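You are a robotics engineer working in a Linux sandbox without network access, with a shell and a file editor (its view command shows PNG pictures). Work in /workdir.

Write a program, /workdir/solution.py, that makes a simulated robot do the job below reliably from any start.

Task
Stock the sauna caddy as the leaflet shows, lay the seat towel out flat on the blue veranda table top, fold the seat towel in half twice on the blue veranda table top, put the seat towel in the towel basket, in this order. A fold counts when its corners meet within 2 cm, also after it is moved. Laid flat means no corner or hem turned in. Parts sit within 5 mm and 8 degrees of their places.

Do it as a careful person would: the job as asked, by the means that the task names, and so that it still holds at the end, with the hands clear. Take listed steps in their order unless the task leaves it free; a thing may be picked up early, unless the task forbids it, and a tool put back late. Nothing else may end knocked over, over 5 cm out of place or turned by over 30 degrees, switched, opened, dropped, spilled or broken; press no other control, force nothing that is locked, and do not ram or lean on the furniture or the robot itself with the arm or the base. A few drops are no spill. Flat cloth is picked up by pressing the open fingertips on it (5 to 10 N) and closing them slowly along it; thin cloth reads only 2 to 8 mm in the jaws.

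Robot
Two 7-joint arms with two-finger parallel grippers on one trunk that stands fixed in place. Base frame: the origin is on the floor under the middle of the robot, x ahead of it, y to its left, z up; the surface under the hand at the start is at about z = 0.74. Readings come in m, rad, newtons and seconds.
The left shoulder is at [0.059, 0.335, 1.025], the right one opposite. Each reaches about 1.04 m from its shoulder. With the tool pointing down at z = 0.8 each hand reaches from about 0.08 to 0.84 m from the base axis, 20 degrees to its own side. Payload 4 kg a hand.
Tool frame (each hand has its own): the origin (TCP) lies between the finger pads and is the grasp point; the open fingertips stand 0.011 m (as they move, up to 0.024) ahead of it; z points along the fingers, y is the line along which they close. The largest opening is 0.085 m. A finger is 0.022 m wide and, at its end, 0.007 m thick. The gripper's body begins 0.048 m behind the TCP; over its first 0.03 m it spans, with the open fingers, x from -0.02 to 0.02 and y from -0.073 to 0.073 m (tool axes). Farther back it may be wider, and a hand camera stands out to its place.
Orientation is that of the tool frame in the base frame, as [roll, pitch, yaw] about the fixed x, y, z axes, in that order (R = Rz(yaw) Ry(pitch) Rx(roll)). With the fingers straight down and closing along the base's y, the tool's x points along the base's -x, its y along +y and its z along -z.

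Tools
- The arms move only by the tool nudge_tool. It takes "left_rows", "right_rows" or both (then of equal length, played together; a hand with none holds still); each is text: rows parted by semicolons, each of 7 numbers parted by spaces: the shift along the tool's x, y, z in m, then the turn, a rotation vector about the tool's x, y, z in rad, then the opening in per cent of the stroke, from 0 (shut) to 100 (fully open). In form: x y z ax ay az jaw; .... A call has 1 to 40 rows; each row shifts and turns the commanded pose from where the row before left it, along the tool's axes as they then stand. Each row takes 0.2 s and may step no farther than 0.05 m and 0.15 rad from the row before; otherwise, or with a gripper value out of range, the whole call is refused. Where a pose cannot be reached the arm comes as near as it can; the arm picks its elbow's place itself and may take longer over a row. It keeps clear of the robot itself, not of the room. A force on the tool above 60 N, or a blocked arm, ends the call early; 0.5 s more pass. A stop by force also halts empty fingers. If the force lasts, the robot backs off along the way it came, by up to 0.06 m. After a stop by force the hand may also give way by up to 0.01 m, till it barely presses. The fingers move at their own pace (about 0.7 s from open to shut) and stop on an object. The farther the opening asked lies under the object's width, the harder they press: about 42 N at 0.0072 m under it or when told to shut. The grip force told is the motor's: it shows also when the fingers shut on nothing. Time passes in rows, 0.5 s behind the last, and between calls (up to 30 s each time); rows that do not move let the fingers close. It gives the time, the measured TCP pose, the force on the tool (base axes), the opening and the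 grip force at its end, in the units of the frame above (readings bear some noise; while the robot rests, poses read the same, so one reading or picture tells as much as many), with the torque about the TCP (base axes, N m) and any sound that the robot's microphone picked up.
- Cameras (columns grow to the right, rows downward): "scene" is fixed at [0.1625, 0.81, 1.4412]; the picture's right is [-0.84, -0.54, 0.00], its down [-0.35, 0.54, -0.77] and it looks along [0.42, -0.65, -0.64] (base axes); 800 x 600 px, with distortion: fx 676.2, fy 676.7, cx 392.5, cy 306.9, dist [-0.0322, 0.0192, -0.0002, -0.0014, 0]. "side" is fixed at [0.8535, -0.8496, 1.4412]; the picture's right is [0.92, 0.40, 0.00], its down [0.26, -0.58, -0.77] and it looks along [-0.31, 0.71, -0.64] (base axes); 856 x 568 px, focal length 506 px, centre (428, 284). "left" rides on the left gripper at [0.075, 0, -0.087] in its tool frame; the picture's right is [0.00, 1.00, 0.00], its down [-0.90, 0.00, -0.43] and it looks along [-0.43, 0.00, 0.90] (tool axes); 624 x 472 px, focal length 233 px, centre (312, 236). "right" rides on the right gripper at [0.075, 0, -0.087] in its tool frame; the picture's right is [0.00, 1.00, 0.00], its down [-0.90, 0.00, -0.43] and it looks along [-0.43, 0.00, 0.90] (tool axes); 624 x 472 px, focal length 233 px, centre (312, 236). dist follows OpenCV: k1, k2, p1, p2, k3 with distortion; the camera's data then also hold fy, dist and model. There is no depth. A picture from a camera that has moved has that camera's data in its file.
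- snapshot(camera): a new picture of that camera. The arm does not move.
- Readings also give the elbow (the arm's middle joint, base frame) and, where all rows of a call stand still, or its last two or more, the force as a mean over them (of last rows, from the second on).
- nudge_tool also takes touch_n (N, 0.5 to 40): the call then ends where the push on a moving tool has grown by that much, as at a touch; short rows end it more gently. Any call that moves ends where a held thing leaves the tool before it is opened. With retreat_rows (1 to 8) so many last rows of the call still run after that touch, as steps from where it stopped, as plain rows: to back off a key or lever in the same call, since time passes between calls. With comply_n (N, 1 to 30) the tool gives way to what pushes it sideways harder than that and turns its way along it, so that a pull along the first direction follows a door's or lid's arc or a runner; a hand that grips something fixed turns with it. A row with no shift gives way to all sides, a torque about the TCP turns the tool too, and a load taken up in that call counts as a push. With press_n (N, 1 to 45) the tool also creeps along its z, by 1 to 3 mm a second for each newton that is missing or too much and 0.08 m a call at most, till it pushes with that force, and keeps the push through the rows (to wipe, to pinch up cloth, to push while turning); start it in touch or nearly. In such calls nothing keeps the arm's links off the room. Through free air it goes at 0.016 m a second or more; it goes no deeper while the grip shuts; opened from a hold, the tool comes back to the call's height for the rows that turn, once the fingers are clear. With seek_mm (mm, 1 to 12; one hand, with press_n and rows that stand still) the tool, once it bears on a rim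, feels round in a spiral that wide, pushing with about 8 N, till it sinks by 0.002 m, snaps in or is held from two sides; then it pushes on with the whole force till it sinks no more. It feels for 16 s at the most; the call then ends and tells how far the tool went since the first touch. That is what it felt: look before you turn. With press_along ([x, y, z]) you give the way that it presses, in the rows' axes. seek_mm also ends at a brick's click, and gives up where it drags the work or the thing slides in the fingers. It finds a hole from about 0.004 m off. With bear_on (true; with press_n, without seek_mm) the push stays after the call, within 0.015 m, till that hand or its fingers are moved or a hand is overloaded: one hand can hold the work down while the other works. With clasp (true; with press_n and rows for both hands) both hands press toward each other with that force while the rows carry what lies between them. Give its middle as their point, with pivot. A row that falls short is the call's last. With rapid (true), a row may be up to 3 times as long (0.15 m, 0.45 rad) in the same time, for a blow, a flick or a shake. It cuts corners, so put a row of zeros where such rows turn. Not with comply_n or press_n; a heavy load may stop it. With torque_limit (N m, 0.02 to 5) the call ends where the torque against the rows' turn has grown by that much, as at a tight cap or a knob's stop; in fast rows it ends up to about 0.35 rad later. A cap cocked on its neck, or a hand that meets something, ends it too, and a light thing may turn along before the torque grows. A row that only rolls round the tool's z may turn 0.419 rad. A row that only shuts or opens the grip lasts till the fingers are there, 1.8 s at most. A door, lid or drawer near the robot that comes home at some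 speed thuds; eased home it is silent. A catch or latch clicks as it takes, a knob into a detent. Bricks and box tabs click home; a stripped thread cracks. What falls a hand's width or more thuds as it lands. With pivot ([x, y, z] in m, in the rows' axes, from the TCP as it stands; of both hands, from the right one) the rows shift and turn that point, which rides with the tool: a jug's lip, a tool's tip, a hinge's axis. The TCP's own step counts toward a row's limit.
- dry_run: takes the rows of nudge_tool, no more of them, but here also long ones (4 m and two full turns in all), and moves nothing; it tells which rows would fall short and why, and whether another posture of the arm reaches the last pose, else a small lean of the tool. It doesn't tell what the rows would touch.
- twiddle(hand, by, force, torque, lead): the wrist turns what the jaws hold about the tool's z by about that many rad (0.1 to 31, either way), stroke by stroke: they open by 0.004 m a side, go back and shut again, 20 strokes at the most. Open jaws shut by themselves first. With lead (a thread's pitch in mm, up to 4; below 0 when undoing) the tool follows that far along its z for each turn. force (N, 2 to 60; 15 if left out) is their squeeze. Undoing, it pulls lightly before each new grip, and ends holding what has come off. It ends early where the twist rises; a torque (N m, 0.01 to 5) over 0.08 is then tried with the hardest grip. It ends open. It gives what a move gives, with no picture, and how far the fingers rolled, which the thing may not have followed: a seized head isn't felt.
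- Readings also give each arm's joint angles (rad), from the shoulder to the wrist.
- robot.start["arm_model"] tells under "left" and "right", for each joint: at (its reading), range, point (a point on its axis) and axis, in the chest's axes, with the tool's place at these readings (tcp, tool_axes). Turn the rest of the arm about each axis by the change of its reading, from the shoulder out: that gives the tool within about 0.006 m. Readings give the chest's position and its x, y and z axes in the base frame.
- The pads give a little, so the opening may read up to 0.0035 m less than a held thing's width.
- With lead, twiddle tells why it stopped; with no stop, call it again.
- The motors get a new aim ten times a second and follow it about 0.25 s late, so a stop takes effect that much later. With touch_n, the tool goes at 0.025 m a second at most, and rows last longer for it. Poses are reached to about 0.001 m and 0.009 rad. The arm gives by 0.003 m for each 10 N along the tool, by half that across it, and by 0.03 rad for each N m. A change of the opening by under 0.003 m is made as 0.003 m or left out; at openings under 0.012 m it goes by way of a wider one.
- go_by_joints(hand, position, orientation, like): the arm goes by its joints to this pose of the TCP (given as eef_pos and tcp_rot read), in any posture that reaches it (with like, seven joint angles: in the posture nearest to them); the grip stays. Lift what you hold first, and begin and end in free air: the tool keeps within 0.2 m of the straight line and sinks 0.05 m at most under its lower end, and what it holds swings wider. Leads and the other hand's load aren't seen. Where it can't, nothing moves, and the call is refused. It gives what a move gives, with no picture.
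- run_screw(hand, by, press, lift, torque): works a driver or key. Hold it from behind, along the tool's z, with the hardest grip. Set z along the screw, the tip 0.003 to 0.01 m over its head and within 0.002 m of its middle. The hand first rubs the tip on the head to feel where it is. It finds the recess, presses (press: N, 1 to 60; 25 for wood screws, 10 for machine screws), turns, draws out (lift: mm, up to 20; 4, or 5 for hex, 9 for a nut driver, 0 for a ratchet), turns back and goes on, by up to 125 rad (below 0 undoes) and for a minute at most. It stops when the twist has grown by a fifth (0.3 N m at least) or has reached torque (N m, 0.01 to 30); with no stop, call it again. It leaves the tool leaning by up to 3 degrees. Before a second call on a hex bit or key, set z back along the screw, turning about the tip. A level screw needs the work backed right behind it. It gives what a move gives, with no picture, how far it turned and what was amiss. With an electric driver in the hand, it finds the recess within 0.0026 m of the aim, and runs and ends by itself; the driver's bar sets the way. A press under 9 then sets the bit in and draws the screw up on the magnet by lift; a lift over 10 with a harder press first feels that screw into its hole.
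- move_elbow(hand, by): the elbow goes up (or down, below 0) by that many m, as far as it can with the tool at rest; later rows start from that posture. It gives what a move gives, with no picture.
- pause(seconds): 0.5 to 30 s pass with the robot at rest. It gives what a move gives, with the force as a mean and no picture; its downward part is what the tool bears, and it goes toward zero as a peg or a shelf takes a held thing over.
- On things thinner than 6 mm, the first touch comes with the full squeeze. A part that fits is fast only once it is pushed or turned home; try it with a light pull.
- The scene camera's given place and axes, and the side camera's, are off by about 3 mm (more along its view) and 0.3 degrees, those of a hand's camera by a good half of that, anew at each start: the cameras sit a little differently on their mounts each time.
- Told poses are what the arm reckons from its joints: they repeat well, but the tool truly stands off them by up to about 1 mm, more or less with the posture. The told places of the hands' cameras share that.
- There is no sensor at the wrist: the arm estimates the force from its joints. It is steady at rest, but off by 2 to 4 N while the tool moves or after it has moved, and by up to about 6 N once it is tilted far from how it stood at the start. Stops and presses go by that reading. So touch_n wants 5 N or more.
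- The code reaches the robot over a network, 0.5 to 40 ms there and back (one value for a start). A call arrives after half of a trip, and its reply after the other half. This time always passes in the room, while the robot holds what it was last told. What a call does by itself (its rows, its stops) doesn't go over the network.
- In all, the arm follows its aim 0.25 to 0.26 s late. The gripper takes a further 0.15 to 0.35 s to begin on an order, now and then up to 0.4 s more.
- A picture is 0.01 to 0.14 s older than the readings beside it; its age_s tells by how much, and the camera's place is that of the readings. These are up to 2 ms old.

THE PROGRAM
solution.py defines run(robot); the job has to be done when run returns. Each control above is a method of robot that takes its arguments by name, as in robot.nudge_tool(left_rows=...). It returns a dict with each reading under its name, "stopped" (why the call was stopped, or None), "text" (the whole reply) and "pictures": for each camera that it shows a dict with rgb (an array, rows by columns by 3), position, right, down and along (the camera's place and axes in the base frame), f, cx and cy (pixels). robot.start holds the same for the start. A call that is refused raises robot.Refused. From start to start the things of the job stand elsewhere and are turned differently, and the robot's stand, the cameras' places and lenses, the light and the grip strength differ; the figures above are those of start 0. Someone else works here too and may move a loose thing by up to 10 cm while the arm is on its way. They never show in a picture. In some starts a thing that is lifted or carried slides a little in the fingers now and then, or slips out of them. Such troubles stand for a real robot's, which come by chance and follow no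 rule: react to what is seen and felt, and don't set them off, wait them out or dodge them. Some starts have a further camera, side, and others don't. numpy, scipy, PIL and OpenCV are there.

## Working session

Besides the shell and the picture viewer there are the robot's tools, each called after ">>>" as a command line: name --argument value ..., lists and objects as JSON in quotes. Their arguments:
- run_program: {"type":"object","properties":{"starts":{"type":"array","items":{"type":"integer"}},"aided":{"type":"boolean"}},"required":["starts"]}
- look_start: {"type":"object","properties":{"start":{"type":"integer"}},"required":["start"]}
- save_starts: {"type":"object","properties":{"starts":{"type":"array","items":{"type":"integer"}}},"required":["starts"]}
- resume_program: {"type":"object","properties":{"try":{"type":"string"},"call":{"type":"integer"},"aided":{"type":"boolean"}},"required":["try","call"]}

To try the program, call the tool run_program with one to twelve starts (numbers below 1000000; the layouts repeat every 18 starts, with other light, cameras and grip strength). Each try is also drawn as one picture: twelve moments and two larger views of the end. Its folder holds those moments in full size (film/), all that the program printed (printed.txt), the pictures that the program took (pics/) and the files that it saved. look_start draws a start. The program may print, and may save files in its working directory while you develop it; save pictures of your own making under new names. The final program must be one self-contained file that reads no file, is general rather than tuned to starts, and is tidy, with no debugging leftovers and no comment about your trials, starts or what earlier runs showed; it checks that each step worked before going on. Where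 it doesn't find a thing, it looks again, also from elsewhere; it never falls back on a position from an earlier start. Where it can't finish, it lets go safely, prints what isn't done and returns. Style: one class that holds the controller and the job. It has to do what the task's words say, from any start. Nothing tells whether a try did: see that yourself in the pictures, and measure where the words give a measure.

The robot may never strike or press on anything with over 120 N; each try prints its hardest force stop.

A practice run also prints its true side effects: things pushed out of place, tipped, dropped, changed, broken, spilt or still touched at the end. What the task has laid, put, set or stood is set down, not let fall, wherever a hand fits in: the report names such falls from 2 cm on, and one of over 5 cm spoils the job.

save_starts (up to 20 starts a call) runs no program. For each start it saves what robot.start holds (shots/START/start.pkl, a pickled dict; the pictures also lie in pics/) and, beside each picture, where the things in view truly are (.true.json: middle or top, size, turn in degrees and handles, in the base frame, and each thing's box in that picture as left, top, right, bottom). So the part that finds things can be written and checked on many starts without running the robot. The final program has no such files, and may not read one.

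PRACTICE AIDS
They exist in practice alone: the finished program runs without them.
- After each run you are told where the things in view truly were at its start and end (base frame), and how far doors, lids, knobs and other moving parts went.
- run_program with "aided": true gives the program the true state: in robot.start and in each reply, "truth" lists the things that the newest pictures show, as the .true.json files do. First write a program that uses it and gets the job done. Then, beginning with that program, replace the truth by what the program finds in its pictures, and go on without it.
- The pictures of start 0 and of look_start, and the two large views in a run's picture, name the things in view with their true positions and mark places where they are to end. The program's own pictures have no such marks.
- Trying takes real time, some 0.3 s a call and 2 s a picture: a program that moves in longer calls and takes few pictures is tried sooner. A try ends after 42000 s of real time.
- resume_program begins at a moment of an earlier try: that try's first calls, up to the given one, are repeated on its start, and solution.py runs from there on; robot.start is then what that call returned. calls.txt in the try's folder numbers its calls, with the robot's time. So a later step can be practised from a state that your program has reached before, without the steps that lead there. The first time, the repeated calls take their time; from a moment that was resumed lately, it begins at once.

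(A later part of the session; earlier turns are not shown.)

```bash
cd /workdir; sed -n 1,520p dev/core.py
```

```text
"""Stock the sauna caddy, then spread the seat towel, fold it twice and put it in its basket."""
import re
from collections import namedtuple
from itertools import product

import cv2
import numpy as np
from scipy.optimize import least_squares
from scipy.spatial.distance import cdist
from scipy.spatial.transform import Rotation

STEPS = ("stock the caddy", "lay the towel flat", "fold it once", "fold it again", "put it in the basket")
TABLE = 0.74
STROKE = 0.085
UP = np.array([0.0, 0.0, 1.0])
SIDE = {"left": 1.0, "right": -1.0}
OTHER = {"left": "right", "right": "left"}
SHOULDER = {"left": np.array([0.06, 0.335, 1.025]), "right": np.array([0.06, -0.335, 1.025])}
UPPER_ARM, FOREARM = 0.421, 0.314
POSTURE = [-0.2, 0.35, -0.5, 1.45, 0.2, 1.4, 2.4]

# A hand's pose. At yaw 0 the fingers close along y and the camera is on the robot's side;
# pitch leans the fingers away from the camera, roll leans them to the left.
Pose = namedtuple("Pose", "x y z yaw pitch roll gap", defaults=(0.0, 0.0, STROKE))

# Where both hands hold the towel: their middle, the fingertips' height over the table, the direction from the right hand
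# to the left one, their distance, how far the fingers lean forward and toward each other, and how much higher the left is.
Hold = namedtuple("Hold", "x y lift angle span tilt splay cant", defaults=(0.0, 0.0, 0.0))

# A round part: its outline as (radius, height) from the foot up, the colour of each stretch of the
# outline and of the top, the height of the fingertips on it, and its hole in the caddy's axes.
Part = namedtuple("Part", "name outline colours tips hole")
CAN = ((0.024, 0), (0.0265, 0.004), (0.0265, 0.083), (0.024, 0.092))
BOTTLE = ((0.017, 0), (0.017, 0.033), (0.017, 0.055), (0.017, 0.063), (0.0105, 0.074), (0.0115, 0.077), (0.0115, 0.09))
POT = ((0.0205, 0), (0.0205, 0.04), (0.021, 0.041), (0.021, 0.052))
SOAP = ((0.022, 0), (0.023, 0.002), (0.023, 0.034), (0.0215, 0.036))
BRUSH = ((0.0225, 0), (0.0225, 0.015), (0.024, 0.017), (0.024, 0.03), (0.011, 0.037), (0.011, 0.052),
         (0.0155, 0.054), (0.0155, 0.062), (0.012, 0.066))
PARTS = (  # in the leaflet's order
    Part("first can", CAN, (None, "red", None, "metal"), 0.05, (-0.035, 0.12)),
    Part("second can", CAN, (None, "red", None, "metal"), 0.05, (0.035, 0.12)),
    Part("green bottle", BOTTLE, ("green", None, "green", "green", None, "black", "black"), 0.036, (0.035, 0.043)),
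    Part("brown bottle", BOTTLE, ("brown", None, "brown", "brown", None, "black", "black"), 0.036, (-0.035, 0.043)),
    Part("balm pot", POT, ("white", None, "blue", "blue"), 0.026, (0.035, -0.034)),
    Part("grey bottle", BOTTLE, ("grey", None, "grey", "grey", None, "black", "black"), 0.036, (-0.035, -0.034)),
    Part("soap", SOAP, (None, "yellow", None, "yellow"), 0.0215, (-0.035, -0.111)),
    Part("brush", BRUSH, (None,) + ("wood",) * 8, 0.0215, (0.035, -0.111)),
)
CADDY_SIZE = (0.144, 0.32)
CADDY_TOP = TABLE + 0.022
CADDY_FLOOR = TABLE + 0.008
HOLE_PLAY = 0.0015
TALLEST = TABLE + 0.1
CARRY = 0.13  # how high a part is lifted: clear of the others even if it slides down in the fingers
LEAFLET = (0.181, 0.42, 0.265)  # depth, width and height of the leaning sheet
BASKET = (0.275, 0.225, 0.04)
TABLE_DEPTH = 0.69
CROSSBAR = 0.19  # how far forward the bar reaches on which the arms stand
TOWEL = (0.43, 0.33)
HALF = (0.43, 0.165)
QUARTER = (0.215, 0.165)
STRIPE_PITCH = 0.0684
CELL = 0.0015  # the grain of the towel's maps
LEAN = 0.5  # how far the fingers lean forward as they let a pinch go, so that it unfolds outward
LAYER = 0.0024
LIP = 0.021  # how much of a hem stands between the fingers once it is turned up
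OVERHANG = 0.013  # how far an edge stands out over the table's to be scooped
STAGGER = 0.0025  # how much shorter each further layer may be
NEAREST = 0.225  # where the table's edge is so near that the hands can only scoop side by side straight ahead
BULGE = {1: -0.002, 2: 0.0065}  # how far the crease of so many layers stands out behind the sheet's middle
SQUEEZED = {1: 0.0007, 2: 0.0019, 4: 0.003}  # the least that the jaws read on so many layers
# The ways of the fingertip that scoops an edge up and lets it go: how far inside, how high, the opening, and the share of the full slant.
# Below the table's top, "inside" is told of the place where the finger passes it.
SCOOP = np.array([(-12, 8, 60, 0), (-12, 18, 60, 0), (-13, 4, 85, 1), (-14, -18, 85, 1), *np.linspace((-6, -18, 85, 1), (10, 2, 85, 1), 6),
                  (12, 6, 78, 1), (14, 9, 71, 1), *np.linspace((16, 12, 64, 1), (31, 20, 0, 1), 10), (31, 20, 0, 1)]) / (1000, 1000, 1000, 1)
UNSCOOP = np.array([(21, 8, 0, 1), (12, 8, 30, 1), (0, 8, 30, 0.6), (-12, 8, 30, 0.4), (-12, 14, 60, 0)]) / (1000, 1000, 1000, 1)
# The ways of a held edge, in lengths of the cloth that hangs from it. Up and down in a fold: how far past the crease, and how high.
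# A descent: how far from where it hung, how high, and the fingers' lean.
UPSWING = ((-0.8, 0.33), (-0.61, 0.56), (-0.35, 0.73), (-0.05, 0.81), (0.25, 0.8), (0.5, 0.65), (0.72, 0.44))
DOWNSWING = ((0.85, 0.28), (0.96, 0.11), (1.02, 0.02))
DESCENT = ((0, 1.3, 0), (0, 1.0, 0), (0.15, 0.92, 0), (0.45, 0.73, 0.1), (0.75, 0.44, 0.2), (0.95, 0.13, 0.35), (1.04, 0, 0.35))
LEAVE = ((0.0, 0.0), (0.012, 0.002), (0.025, 0.007), (0.028, 0.03))  # how far ahead and how high a hand goes as it lets an edge go
READY = Hold(0.45, 0.0, 0.25, np.pi / 2, 0.5)
PIN = 0.072  # how far inside a tip the cloth is pinned for ironing
SKIM = 0.004  # how far over the cloth the ironing finger passes
FLAT = 0.01  # how much a flat towel's outline may lack at a corner
LAST_ROUND = 1500  # seconds after which a folded towel is not opened anew
PATIENCE = 2100  # seconds after which laying it flat is given up
SQUARE = np.array([(-0.5, -0.5), (0.5, -0.5), (0.5, 0.5), (-0.5, 0.5)])

# Cloth as seen from above: its outline (counter-clockwise) and area, a map of its red stripes with the
# place of that map's first cell, and whether the picture's border cuts it.
Cloth = namedtuple("Cloth", "outline area origin red cut")

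# A hem as a polyline with the cloth on its left, the length of cloth that hangs from it, and how whole it looks.
Hem = namedtuple("Hem", "line drop merit")

# A sheet that is being folded. For the left and the right side: where its near corner lay, where its far corner lies, and
# the length from the fingers to the crease. Then the distance of the hands, and the number of layers.
Flap = namedtuple("Flap", "near far free span layers")

# The holds of a lay: where the cloth is taken, lifted, drawn down, and left.
Lay = namedtuple("Lay", "grip up down off")

# Colours as the middle and the spread of log(red / green), log(blue / green) and log(brightness).
COLOURS = {
    "table": ((-0.42, 0.26, -0.7), (0.14, 0.09, 0.6)), "black": ((0.06, -0.03, -1.45), (0.14, 0.12, 0.4)),
    "blue": ((-0.42, 0.41, -0.22), (0.15, 0.09, 0.25)), "brown": ((0.37, -0.28, -1.2), (0.14, 0.2, 0.4)),
    "green": ((-0.53, -0.42, -1.1), (0.16, 0.18, 0.45)), "grey": ((-0.02, 0.03, -0.8), (0.09, 0.08, 0.35)),
    "metal": ((0.32, -0.3, -0.55), (0.18, 0.24, 0.35)), "red": ((1.1, 0.27, -0.7), (0.35, 0.16, 0.4)),
    "white": ((0.02, -0.03, -0.45), (0.08, 0.08, 0.45)), "wood": ((0.33, -0.5, -0.3), (0.08, 0.11, 0.4)),
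    "yellow": ((0.07, -0.52, -0.2), (0.09, 0.2, 0.3)),
}


def spin(angle):
    """The matrix that turns plane vectors by an angle."""
    c, s = np.cos(angle), np.sin(angle)
    return np.array([[c, -s], [s, c]])


def heading(angle):
    return np.stack([np.cos(angle), np.sin(angle)], -1)


def bearing(vector):
    return np.arctan2(vector[1], vector[0])


def wrap(angle):
    return (angle + np.pi) % (2 * np.pi) - np.pi


def unit(vectors):
    return vectors / np.maximum(np.linalg.norm(vectors, axis=-1, keepdims=True), 1e-12)


def raised(points, z):
    """Plane points as space points at a height."""
    points = np.asarray(points, float)
    return np.concatenate([points, np.broadcast_to(z, points.shape[:-1])[..., None]], -1)


def tool_axes(pose):
    return Rotation.from_euler("ZYX", [pose.yaw, -pose.pitch, pose.roll]).as_matrix() * [-1, 1, -1]


def row_text(start, poses):
    """The rows that lead a tool from a start (place and axes) through some poses."""
    frames = [start] + [(np.array(pose[:3]), tool_axes(pose)) for pose in poses]
    steps = [np.r_[(place - last_place) @ last_axes, Rotation.from_matrix(last_axes.T @ axes).as_rotvec()]
             for (last_place, last_axes), (place, axes) in zip(frames, frames[1:])]
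    return "; ".join(" ".join(f"{value:.5f}" for value in step) + f" {100 * np.clip(pose.gap / STROKE, 0, 1):.1f}"
                     for step, pose in zip(steps, poses))


def tip_reach(gap):
    """How far the fingertips stand ahead of the grasp point."""
    return np.sqrt(0.057 ** 2 - (max(gap, 0.0) / 2 - 0.005) ** 2) - 0.0325


def hand_boxes(gap):
    """The hand as boxes (low corner, high corner) in the tool's axes; the first six are the fingers."""
    tip, half = tip_reach(gap), max(gap, 0.0) / 2
    finger = [((-0.011, half, tip - 0.042), (0.011, half + 0.015, tip)),
              ((-0.02, half + 0.004, tip - 0.062), (0.02, half + 0.034, tip - 0.04)),
              ((-0.02, 0.0, -0.1), (0.02, 0.058 + half / 3, -0.048))]
    mirrored = [((a[0], -b[1], a[2]), (b[0], -a[1], b[2])) for a, b in finger]
    body = [((-0.058, -0.025, -0.12), (0.0, 0.025, -0.079)), ((-0.04, -0.04, -0.2), (0.04, 0.04, -0.098)),
            ((0.066, -0.016, -0.115), (0.102, 0.016, -0.079)), ((0.0, -0.047, -0.175), (0.082, 0.047, -0.132))]
    return np.array(finger + mirrored + body)


def box_points(boxes, spacing):
    """Points that fill boxes, corners included."""
    clouds = []
    for low, high in boxes:
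        ticks = [np.linspace(a, b, 2 + int((b - a) / spacing)) for a, b in zip(low, high)]
        clouds.append(np.stack(np.meshgrid(*ticks), -1).reshape(-1, 3))
    return np.vstack(clouds)


def radius(part):
    return max(r for r, _ in part.outline)


def height(part):
    return part.outline[-1][1]


def project(view, points):
    """Pixels (column, row) of space points."""
    local = (points - view["origin"]) @ view["axes"].T
    return view["centre"] + view["f"] * local[..., :2] / np.maximum(local[..., 2:], 1e-3)


def sample(image, pixels):
    """An image's values at pixels; zero outside it."""
    flat = np.ascontiguousarray(pixels, np.float32).reshape(-1, 2)
    rows = -(-len(flat) // 1024)
    grid = np.resize(flat, (rows, 1024, 2))
    values = cv2.remap(image, grid, None, cv2.INTER_LINEAR, borderMode=cv2.BORDER_CONSTANT)
    return values.reshape(rows * 1024, -1)[:len(flat)].reshape(pixels.shape[:-1] + image.shape[2:])


def plane_grid(low, high, cell):
    """Plane points whose first index runs along x and whose second along y."""
    return np.stack(np.meshgrid(np.arange(low[0], high[0], cell), np.arange(low[1], high[1], cell), indexing="ij"), -1)


def remounted(view, mount):
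    """The view with its camera shifted and turned on its mount."""
    told_origin, told_axes = view["told"]
    return dict(view, origin=told_origin + mount[:3] @ told_axes,
                axes=Rotation.from_rotvec(mount[3:]).as_matrix() @ told_axes)


def image_normals(view, points, tangents):
    """Pixels of points on an edge, and the edge's normals in the picture."""
    pixels = project(view, points)
    along = unit(project(view, points + 1e-4 * tangents) - pixels)
    return pixels, along[:, ::-1] * [-1, 1]


def caddy_edges():
    """Points on the edges of the caddy's top, and tangents that have the wood on their left."""
    points, tangents = [], []
    corners = np.array([(-1, -1), (1, -1), (1, 1), (-1, 1)]) * CADDY_SIZE / 2
    for a, b in zip(corners, np.roll(corners, -1, 0)):
        shares = np.linspace(0.04, 0.96, int(np.linalg.norm(b - a) / 0.008))[:, None]
        points.append(a + shares * (b - a))
        tangents.append(unit(b - a) + 0 * shares)
    angles = np.linspace(0, 2 * np.pi, 24, endpoint=False)
    for part in PARTS:
        points.append(part.hole + (radius(part) + HOLE_PLAY) * heading(angles))
        tangents.append(heading(angles - np.pi / 2))
    return np.vstack(points), np.vstack(tangents)


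def placed(frame, points):
    """Points given in the axes of a frame (x, y, yaw), in the base frame."""
    return frame[:2] + np.asarray(points) @ spin(frame[2]).T


def within(frame, points):
    """Points of the base frame in the axes of a frame."""
    return (np.asarray(points) - frame[:2]) @ spin(frame[2])


def part_contour(part, foot, axis, eye):
    """The edges of a part that show from an eye point: points and tangents."""
    r, h = np.array(part.outline).T
    toward = eye - foot
    across = toward - axis * (toward @ axis)
    u = unit(across + 1e-9 * np.cross(axis, [0.3, 0.5, 0.8]))
    v = np.cross(axis, u)
    points, tangents = [], []
    angles = np.linspace(0, 2 * np.pi, 40, endpoint=False)[:, None]
    ring, round_ring = np.cos(angles) * u + np.sin(angles) * v, np.cos(angles) * v - np.sin(angles) * u
    slopes = np.arctan2(np.diff(r), np.diff(h))
    for i in range(len(r)):
        if i in (0, len(r) - 1) or slopes[i - 1] - slopes[i] > 0.2:
            points.append(foot + h[i] * axis + r[i] * ring)
            tangents.append(round_ring)
    for i in np.flatnonzero((np.abs(slopes) < 0.05) & (np.diff(h) > 0.005)):
        if np.linalg.norm(across) > r[i]:
            graze = np.arccos(r[i] / np.linalg.norm(across))
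            levels = np.arange(h[i] + 0.002, h[i + 1], 0.004)[:, None]
            for angle in (graze, -graze):
                points.append(foot + levels * axis + r[i] * (np.cos(angle) * u + np.sin(angle) * v))
                tangents.append(axis + 0 * levels)
    points, tangents = np.vstack(points), np.vstack(tangents)
    sight = points[:, None] - foot + np.linspace(0.001, 0.1, 50)[:, None] * unit(eye - points)[:, None]
    level = sight @ axis
    spread = np.linalg.norm(sight - level[..., None] * axis, axis=-1)
    shown = ~np.any(spread < np.interp(level, h, r, left=0, right=0) - 0.0004, axis=1)
    return points[shown], tangents[shown]


def likeness(view, colour):
    """How much each pixel looks like a colour rather than like the table or anything else (0 to 1)."""
    def density(name):
        middle, spread = np.float32(COLOURS[name])
        return np.exp(-0.5 * np.sum(((view["tint"] - middle) / spread) ** 2, axis=-1))

    if colour not in view:
        view[colour] = density(colour) / (density(colour) + density("table") + 0.05)
    return view[colour]


def part_skin(part):
    """Spots on a part: colour, radius, angle from the viewer's side, height, outward and upward normal."""
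    spots = [(part.colours[-1], 0.65 * part.outline[-1][0], angle, height(part), 0.0, 1.0) for angle in range(6)]
    for (r0, h0), (r1, h1), colour in zip(part.outline, part.outline[1:], part.colours):
        length = np.hypot(r1 - r0, h1 - h0)
        for share in ((0.5,) if length < 0.02 else (0.2, 0.5, 0.8)) if colour else ():
            spots += [(colour, r0 + share * (r1 - r0), angle, h0 + share * (h1 - h0), (h1 - h0) / length, (r0 - r1) / length)
                      for angle in (-0.8, 0.0, 0.8)]
    return spots


def colour_match(views, part, feet, axis=UP):
    """How well the pictures show a part's colours where it would be with each of some feet (0 to 1)."""
    total, weights = 0.0, 0.0
    for view in views:
        toward = unit(view["origin"] - feet)
        flank = unit(np.cross(axis, toward))
        face = np.cross(flank, axis)
        for colour, r, angle, h, outward, upward in part_skin(part):
            out = np.cos(angle) * face + np.sin(angle) * flank
            pixels = project(view, feet + r * out + h * axis)
            facing = np.maximum(np.sum((outward * out + upward * axis) * toward, axis=-1) - 0.15, 0)
            weight = facing * sample(view["free"], pixels) * (0.3 if colour in ("black", "metal") else 1.0)
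            weight = weight * (sample(view["rgb"], pixels).min(-1) < 0.8)  # glare tells nothing
            total, weights = total + weight * sample(likeness(view, colour), pixels), weights + weight
    return (total + 0.3) / (weights + 1.0)


def bareness(views, points):
    """The share of the pictures in which the table shows at or behind each of some points."""
    pixels = [project(view, points) for view in views]
    bare = sum(sample(view["free"] * (view["tint"][..., 1] - view["tint"][..., 0] > 0.3), at) for view, at in zip(views, pixels))
    return (bare + 0.03) / (sum(sample(view["free"], at) for view, at in zip(views, pixels)) + 0.1)


def ring_match(views, part, grid, cell):
    """How well the pictures show a part's top and widest rim as circles round each point of a grid."""
    total, weights = 0.0, 0.0
    for r, h in {part.outline[-1], max(part.outline)}:
        patch = plane_grid((-20 * cell,) * 2, (20.5 * cell,) * 2, cell)
        ring = np.exp(-0.5 * ((np.linalg.norm(patch, axis=-1) - r) / (0.6 * cell)) ** 2)
        ring, double = np.float32(ring / ring.sum()), np.float32(2 * np.arctan2(patch[..., 1], patch[..., 0]))
        for view in views:
            pixels = project(view, raised(grid, TABLE + h))
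            gx, gy = np.gradient(sample(view["soft"], pixels), axis=(0, 1))
            free = sample(view["free"], pixels)
            scale = free / (np.sum(gx * gx + gy * gy, axis=-1) + 0.03 ** 2)
            total = total + (cv2.filter2D(scale * np.sum(gx * gx - gy * gy, axis=-1), -1, ring * np.cos(double))
                             + cv2.filter2D(scale * np.sum(2 * gx * gy, axis=-1), -1, ring * np.sin(double)))
            weights = weights + cv2.filter2D(free, -1, ring)
    return total / (weights + 1.0)


def peaks(image, count, spacing):
    """Indices of an image's highest local maxima."""
    image = np.float32(image)
    found = np.argwhere(image == cv2.dilate(image, np.ones((2 * spacing + 1,) * 2, np.uint8)))
    return tuple(found[np.argsort(-image[tuple(found.T)])[:count]].T)


def edge_support(view, points, tangents, shifts):
    """How much of an outline, moved by each of the shifts, lies on the picture's edges, and how much is in view."""
    _, normals = image_normals(view, points, tangents)
    pixels = project(view, points + shifts[:, None])
    gx, gy = sample(view["gx"], pixels), sample(view["gy"], pixels)
    across = np.linalg.norm(gx * normals[:, :1] + gy * normals[:, 1:], axis=-1)
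    along = np.linalg.norm(gx * normals[:, 1:] - gy * normals[:, :1], axis=-1)
    strength = np.maximum(across - along, 0)
    free = sample(view["free"], pixels)
    return np.mean(free * strength / (strength + 0.04), axis=1), free.mean(1)


def locate_part(views, part, foot, span, axis=UP):
    """Lay a part's outline on the pictures' edges, up to a span from a foot. Returns foot and support."""
    for reach, cell in ((span, max(span / 12, 0.001)), (max(span / 10, 0.001), 0.00025)):
        shifts = raised(plane_grid((-reach, -reach), (reach + cell / 2,) * 2, cell).reshape(-1, 2), 0.0)
        on_edges, in_view = np.sum([edge_support(view, *part_contour(part, foot, axis, view["origin"]), shifts)
                                    for view in views], axis=0)
        support = on_edges / np.maximum(in_view, 0.4 * len(views))
        foot = foot + shifts[np.argmax(support)]
    return foot, support.max()


def locate_lying(views, part, middle, angle, span):
    """Lay a lying part's outline on the pictures' edges, either way round. Returns merit, middle and the bearing of its top."""
    fits = []
    for turn in angle + np.add.outer((0.0, np.pi), span * np.linspace(-24, 24, 5)).ravel():
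        half = raised(heading(turn), 0.0) * height(part) / 2
        foot, support = locate_part(views, part, middle - half, span, unit(half))
        fits.append((support ** 2 * colour_match(views, part, foot[None], unit(half))[0], foot + half, turn))
    return max(fits, key=lambda fit: fit[0])


def find_lying(views, part, middles):
    """The best fit of a part that lies on its side with its middle near one of some points."""
    angles = np.arange(0, 2 * np.pi, np.pi / 8)
    match = np.array([colour_match(views, part, middles - axis * height(part) / 2, axis) for axis in raised(heading(angles), 0.0)])
    match, fits = np.maximum(*np.split(match, 2)), []
    for turns in (4, 3, 2):
        near = np.linalg.norm(middles - middles[match.max(0).argmax()], axis=1) < 0.04
        fits += [locate_lying(views, part, middles[np.argmax(match[turn] * near)], angles[turn], 0.008)
                 for turn in np.argsort(-np.max(match * near, axis=1))[:turns]]
        match[:, near] = 0
    return max(fits, key=lambda fit: fit[0])


def astride(part, place, level, yaw, pitch, roll=0.0):
    """The pose in which the fingertips reach just past a point of a part's axis, at a place and a level over the table."""
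    pose = Pose(0, 0, 0, yaw, pitch, roll, 2 * radius(part) + 0.012)
    return Pose(*(raised(place, TABLE + level) - (tip_reach(2 * radius(part)) - 0.008) * tool_axes(pose)[:, 2]), *pose[3:])


def rim(corners, count):
    """Points along a flat outline's sides, away from its corners, and directions that lead inward."""
    points, inward = [], []
    for a, b, c in zip(corners, np.roll(corners, -1, 0), np.roll(corners, -2, 0)):
        shares = np.linspace(0.12, 0.88, count)[:, None]
        points.append(a + shares * (b - a))
        inward.append(unit(c - b) + 0 * shares)
    return np.vstack(points), np.vstack(inward)


def fit_outline(views, shade, corners, low, high):
    """The frame (x, y, yaw) between two bounds in which a light rectangle stands out best, and how well."""
    points, inward = rim(np.array(corners), 6)
    images = [shade(view["soft"]) for view in views]
    for cell in (0.012, 0.004, 0.0015):
        shifts = raised(plane_grid(low, high, cell).reshape(-1, 1, 2), 0.0)
        best = (-1.0, None)
        for yaw in np.arange(low[2], high[2], 5 * cell):
            turn = Rotation.from_rotvec(yaw * UP).as_matrix()
            total, weights = 0.0, 0.0
            for view, image in zip(views, images):
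                inner, outer = (project(view, shifts + (points + way * (cell + 0.001) * inward) @ turn.T) for way in (1, -1))
                free = sample(view["free"], inner) * sample(view["free"], outer)
                total = total + np.sum(free * np.tanh(10 * (sample(image, inner) - sample(image, outer))), axis=1)
                weights = weights + free.sum(1)
            merit = total / (weights + 3.0 * len(views))
            if merit.max() > best[0]:
                best = merit.max(), np.r_[shifts[np.argmax(merit), 0, :2], yaw]
        low, high = (best[1] + way * cell * np.array([1.2, 1.2, 6]) for way in (-1, 1))
    return best[1], best[0]


def find_leaflet(views):
    depth, width, top = LEAFLET
    corners = [(0, -width / 2, TABLE), (depth, -width / 2, TABLE + top), (depth, width / 2, TABLE + top), (0, width / 2, TABLE)]
    return fit_outline(views, lambda soft: soft.min(-1), corners, (0.5, -0.1, -0.4), (0.95, 0.7, 0.4))


def find_basket(views, low=(0.3, -0.65, -0.8), high=(0.8, -0.1, 0.8)):
    corners = np.array([(-0.5, -0.5, 1), (0.5, -0.5, 1), (0.5, 0.5, 1), (-0.5, 0.5, 1)]) * BASKET + TABLE * UP
    return fit_outline(views, lambda soft: soft[..., 0] - 0.5 * soft[..., 2], corners, low, high)


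def warmth(view, grid, z=TABLE + 0.003):
    """For the points of a level grid: log(red / blue), log(red / green), red, and whether they are in view."""
    pixels = project(view, raised(grid, z))
    red, green, blue = np.moveaxis(np.log(sample(view["rgb"], pixels) + 0.02), -1, 0)
    return cv2.GaussianBlur(red - blue, (0, 0), 0.8), red - green, np.exp(red), sample(view["free"], pixels) > 0.5


def table_front(view):
    """The x of the table's front edge, or None if too little of it shows."""
    grid = plane_grid((0.1, -0.4), (0.7, 0.4), 0.003)
    warm, _, _, shown = warmth(view, grid)
    blue = cv2.morphologyEx(np.uint8(shown & (warm < np.percentile(warm[shown], 8) + 0.3)), cv2.MORPH_OPEN, np.ones((9, 9)))
    first = blue.argmax(0)
    edge = grid[first[(first > 3) & shown[first - 3, np.arange(len(first))]], 0, 0]
    return np.percentile(edge, 30) if len(edge) > 40 else None


def sight_edge(view, end, outward, along, z):
    """The end of a cloth's edge, which runs up to it along a way, moved outward or inward to where that edge shows."""
    across = np.arange(-0.035, 0.0351, 0.001)
    warm = warmth(view, end + across[:, None] * outward - np.arange(0.012, 0.04, 0.002)[:, None, None] * along, z)[0]
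    table = np.median(warm[:, -4:])
    cloth = np.cumsum((warm > table + 0.5 * max(np.percentile(warm[:, :8], 30) - table, 0.4))[:, ::-1], axis=1) > 0
    return end + (across[0] + 0.001 * np.median(cloth.sum(1) - 0.5)) * outward


def sight_corner(view, corner, aside, z):
    """Where a cloth's far edge meets the edge that faces a way aside, near an expected corner."""
    ways = np.array([heading(0.0), aside])
    for outward, along in (ways, ways[::-1], ways):
        corner = sight_edge(view, corner, outward, along, z)
    return corner


def map_cloth(view, grid, clear):
    """The largest red-striped thing that lies on the clear part of the blue table, or None."""
    warm, redness, light, shown = warmth(view, grid)
    clear = clear & shown
    table = np.percentile(warm[clear], 20) if clear.any() else 0.0
    other = clear & (warm > table + 0.35)
    if other.sum() < 3000:
        return None
    lit = light > 0.38 * np.percentile(light[other], 95)  # the table is warm too where it lies in deep shadow
    mask = np.uint8(clear & lit & (warm > 0.4 * table + 0.6 * np.median(warm[other & lit])))
    mask = cv2.morphologyEx(cv2.morphologyEx(mask, cv2.MORPH_CLOSE, np.ones((3, 3))), cv2.MORPH_OPEN, np.ones((2, 2)))
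    stripes = redness > np.median(redness[other & lit]) + 0.35
    contours = cv2.findContours(mask, cv2.RETR_EXTERNAL, cv2.CHAIN_APPROX_NONE)[0]
    for contour in sorted(contours, key=cv2.contourArea, reverse=True)[:3]:
        mask = cv2.drawContours(np.zeros_like(mask), [contour], 0, 1, cv2.FILLED)
        if np.sum(mask & stripes) > 100:
            return Cloth(grid[0, 0] + contour[:, 0, ::-1] * CELL, mask.sum() * CELL ** 2, grid[0, 0],
                         np.float32(mask & stripes), np.any(cv2.dilate(mask, np.ones((7, 7))) & ~shown))
    return None


def spaced(outline, step):
    """A closed outline's points at equal steps."""
    closed = np.vstack([outline, outline[:1]])
    way = np.r_[0, np.cumsum(np.linalg.norm(np.diff(closed, axis=0), axis=1))]
    ticks = np.arange(0, way[-1], step)
    return np.stack([np.interp(ticks, way, column) for column in closed.T], -1)


def vertices(outline, play):
    """The corners of the polygon that follows an outline within some play."""
    return cv2.approxPolyDP(np.float32(outline), play, True)[:, 0].astype(float)


def leftward(vector):
    return unit(vector)[..., ::-1] * [-1, 1]


def red_along(cloth, line, depths):
    """For points along a polyline with the cloth on its left: whether red lies at any of some depths inside."""
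    length = np.linalg.norm(np.diff(line, axis=0), axis=1).sum()
```

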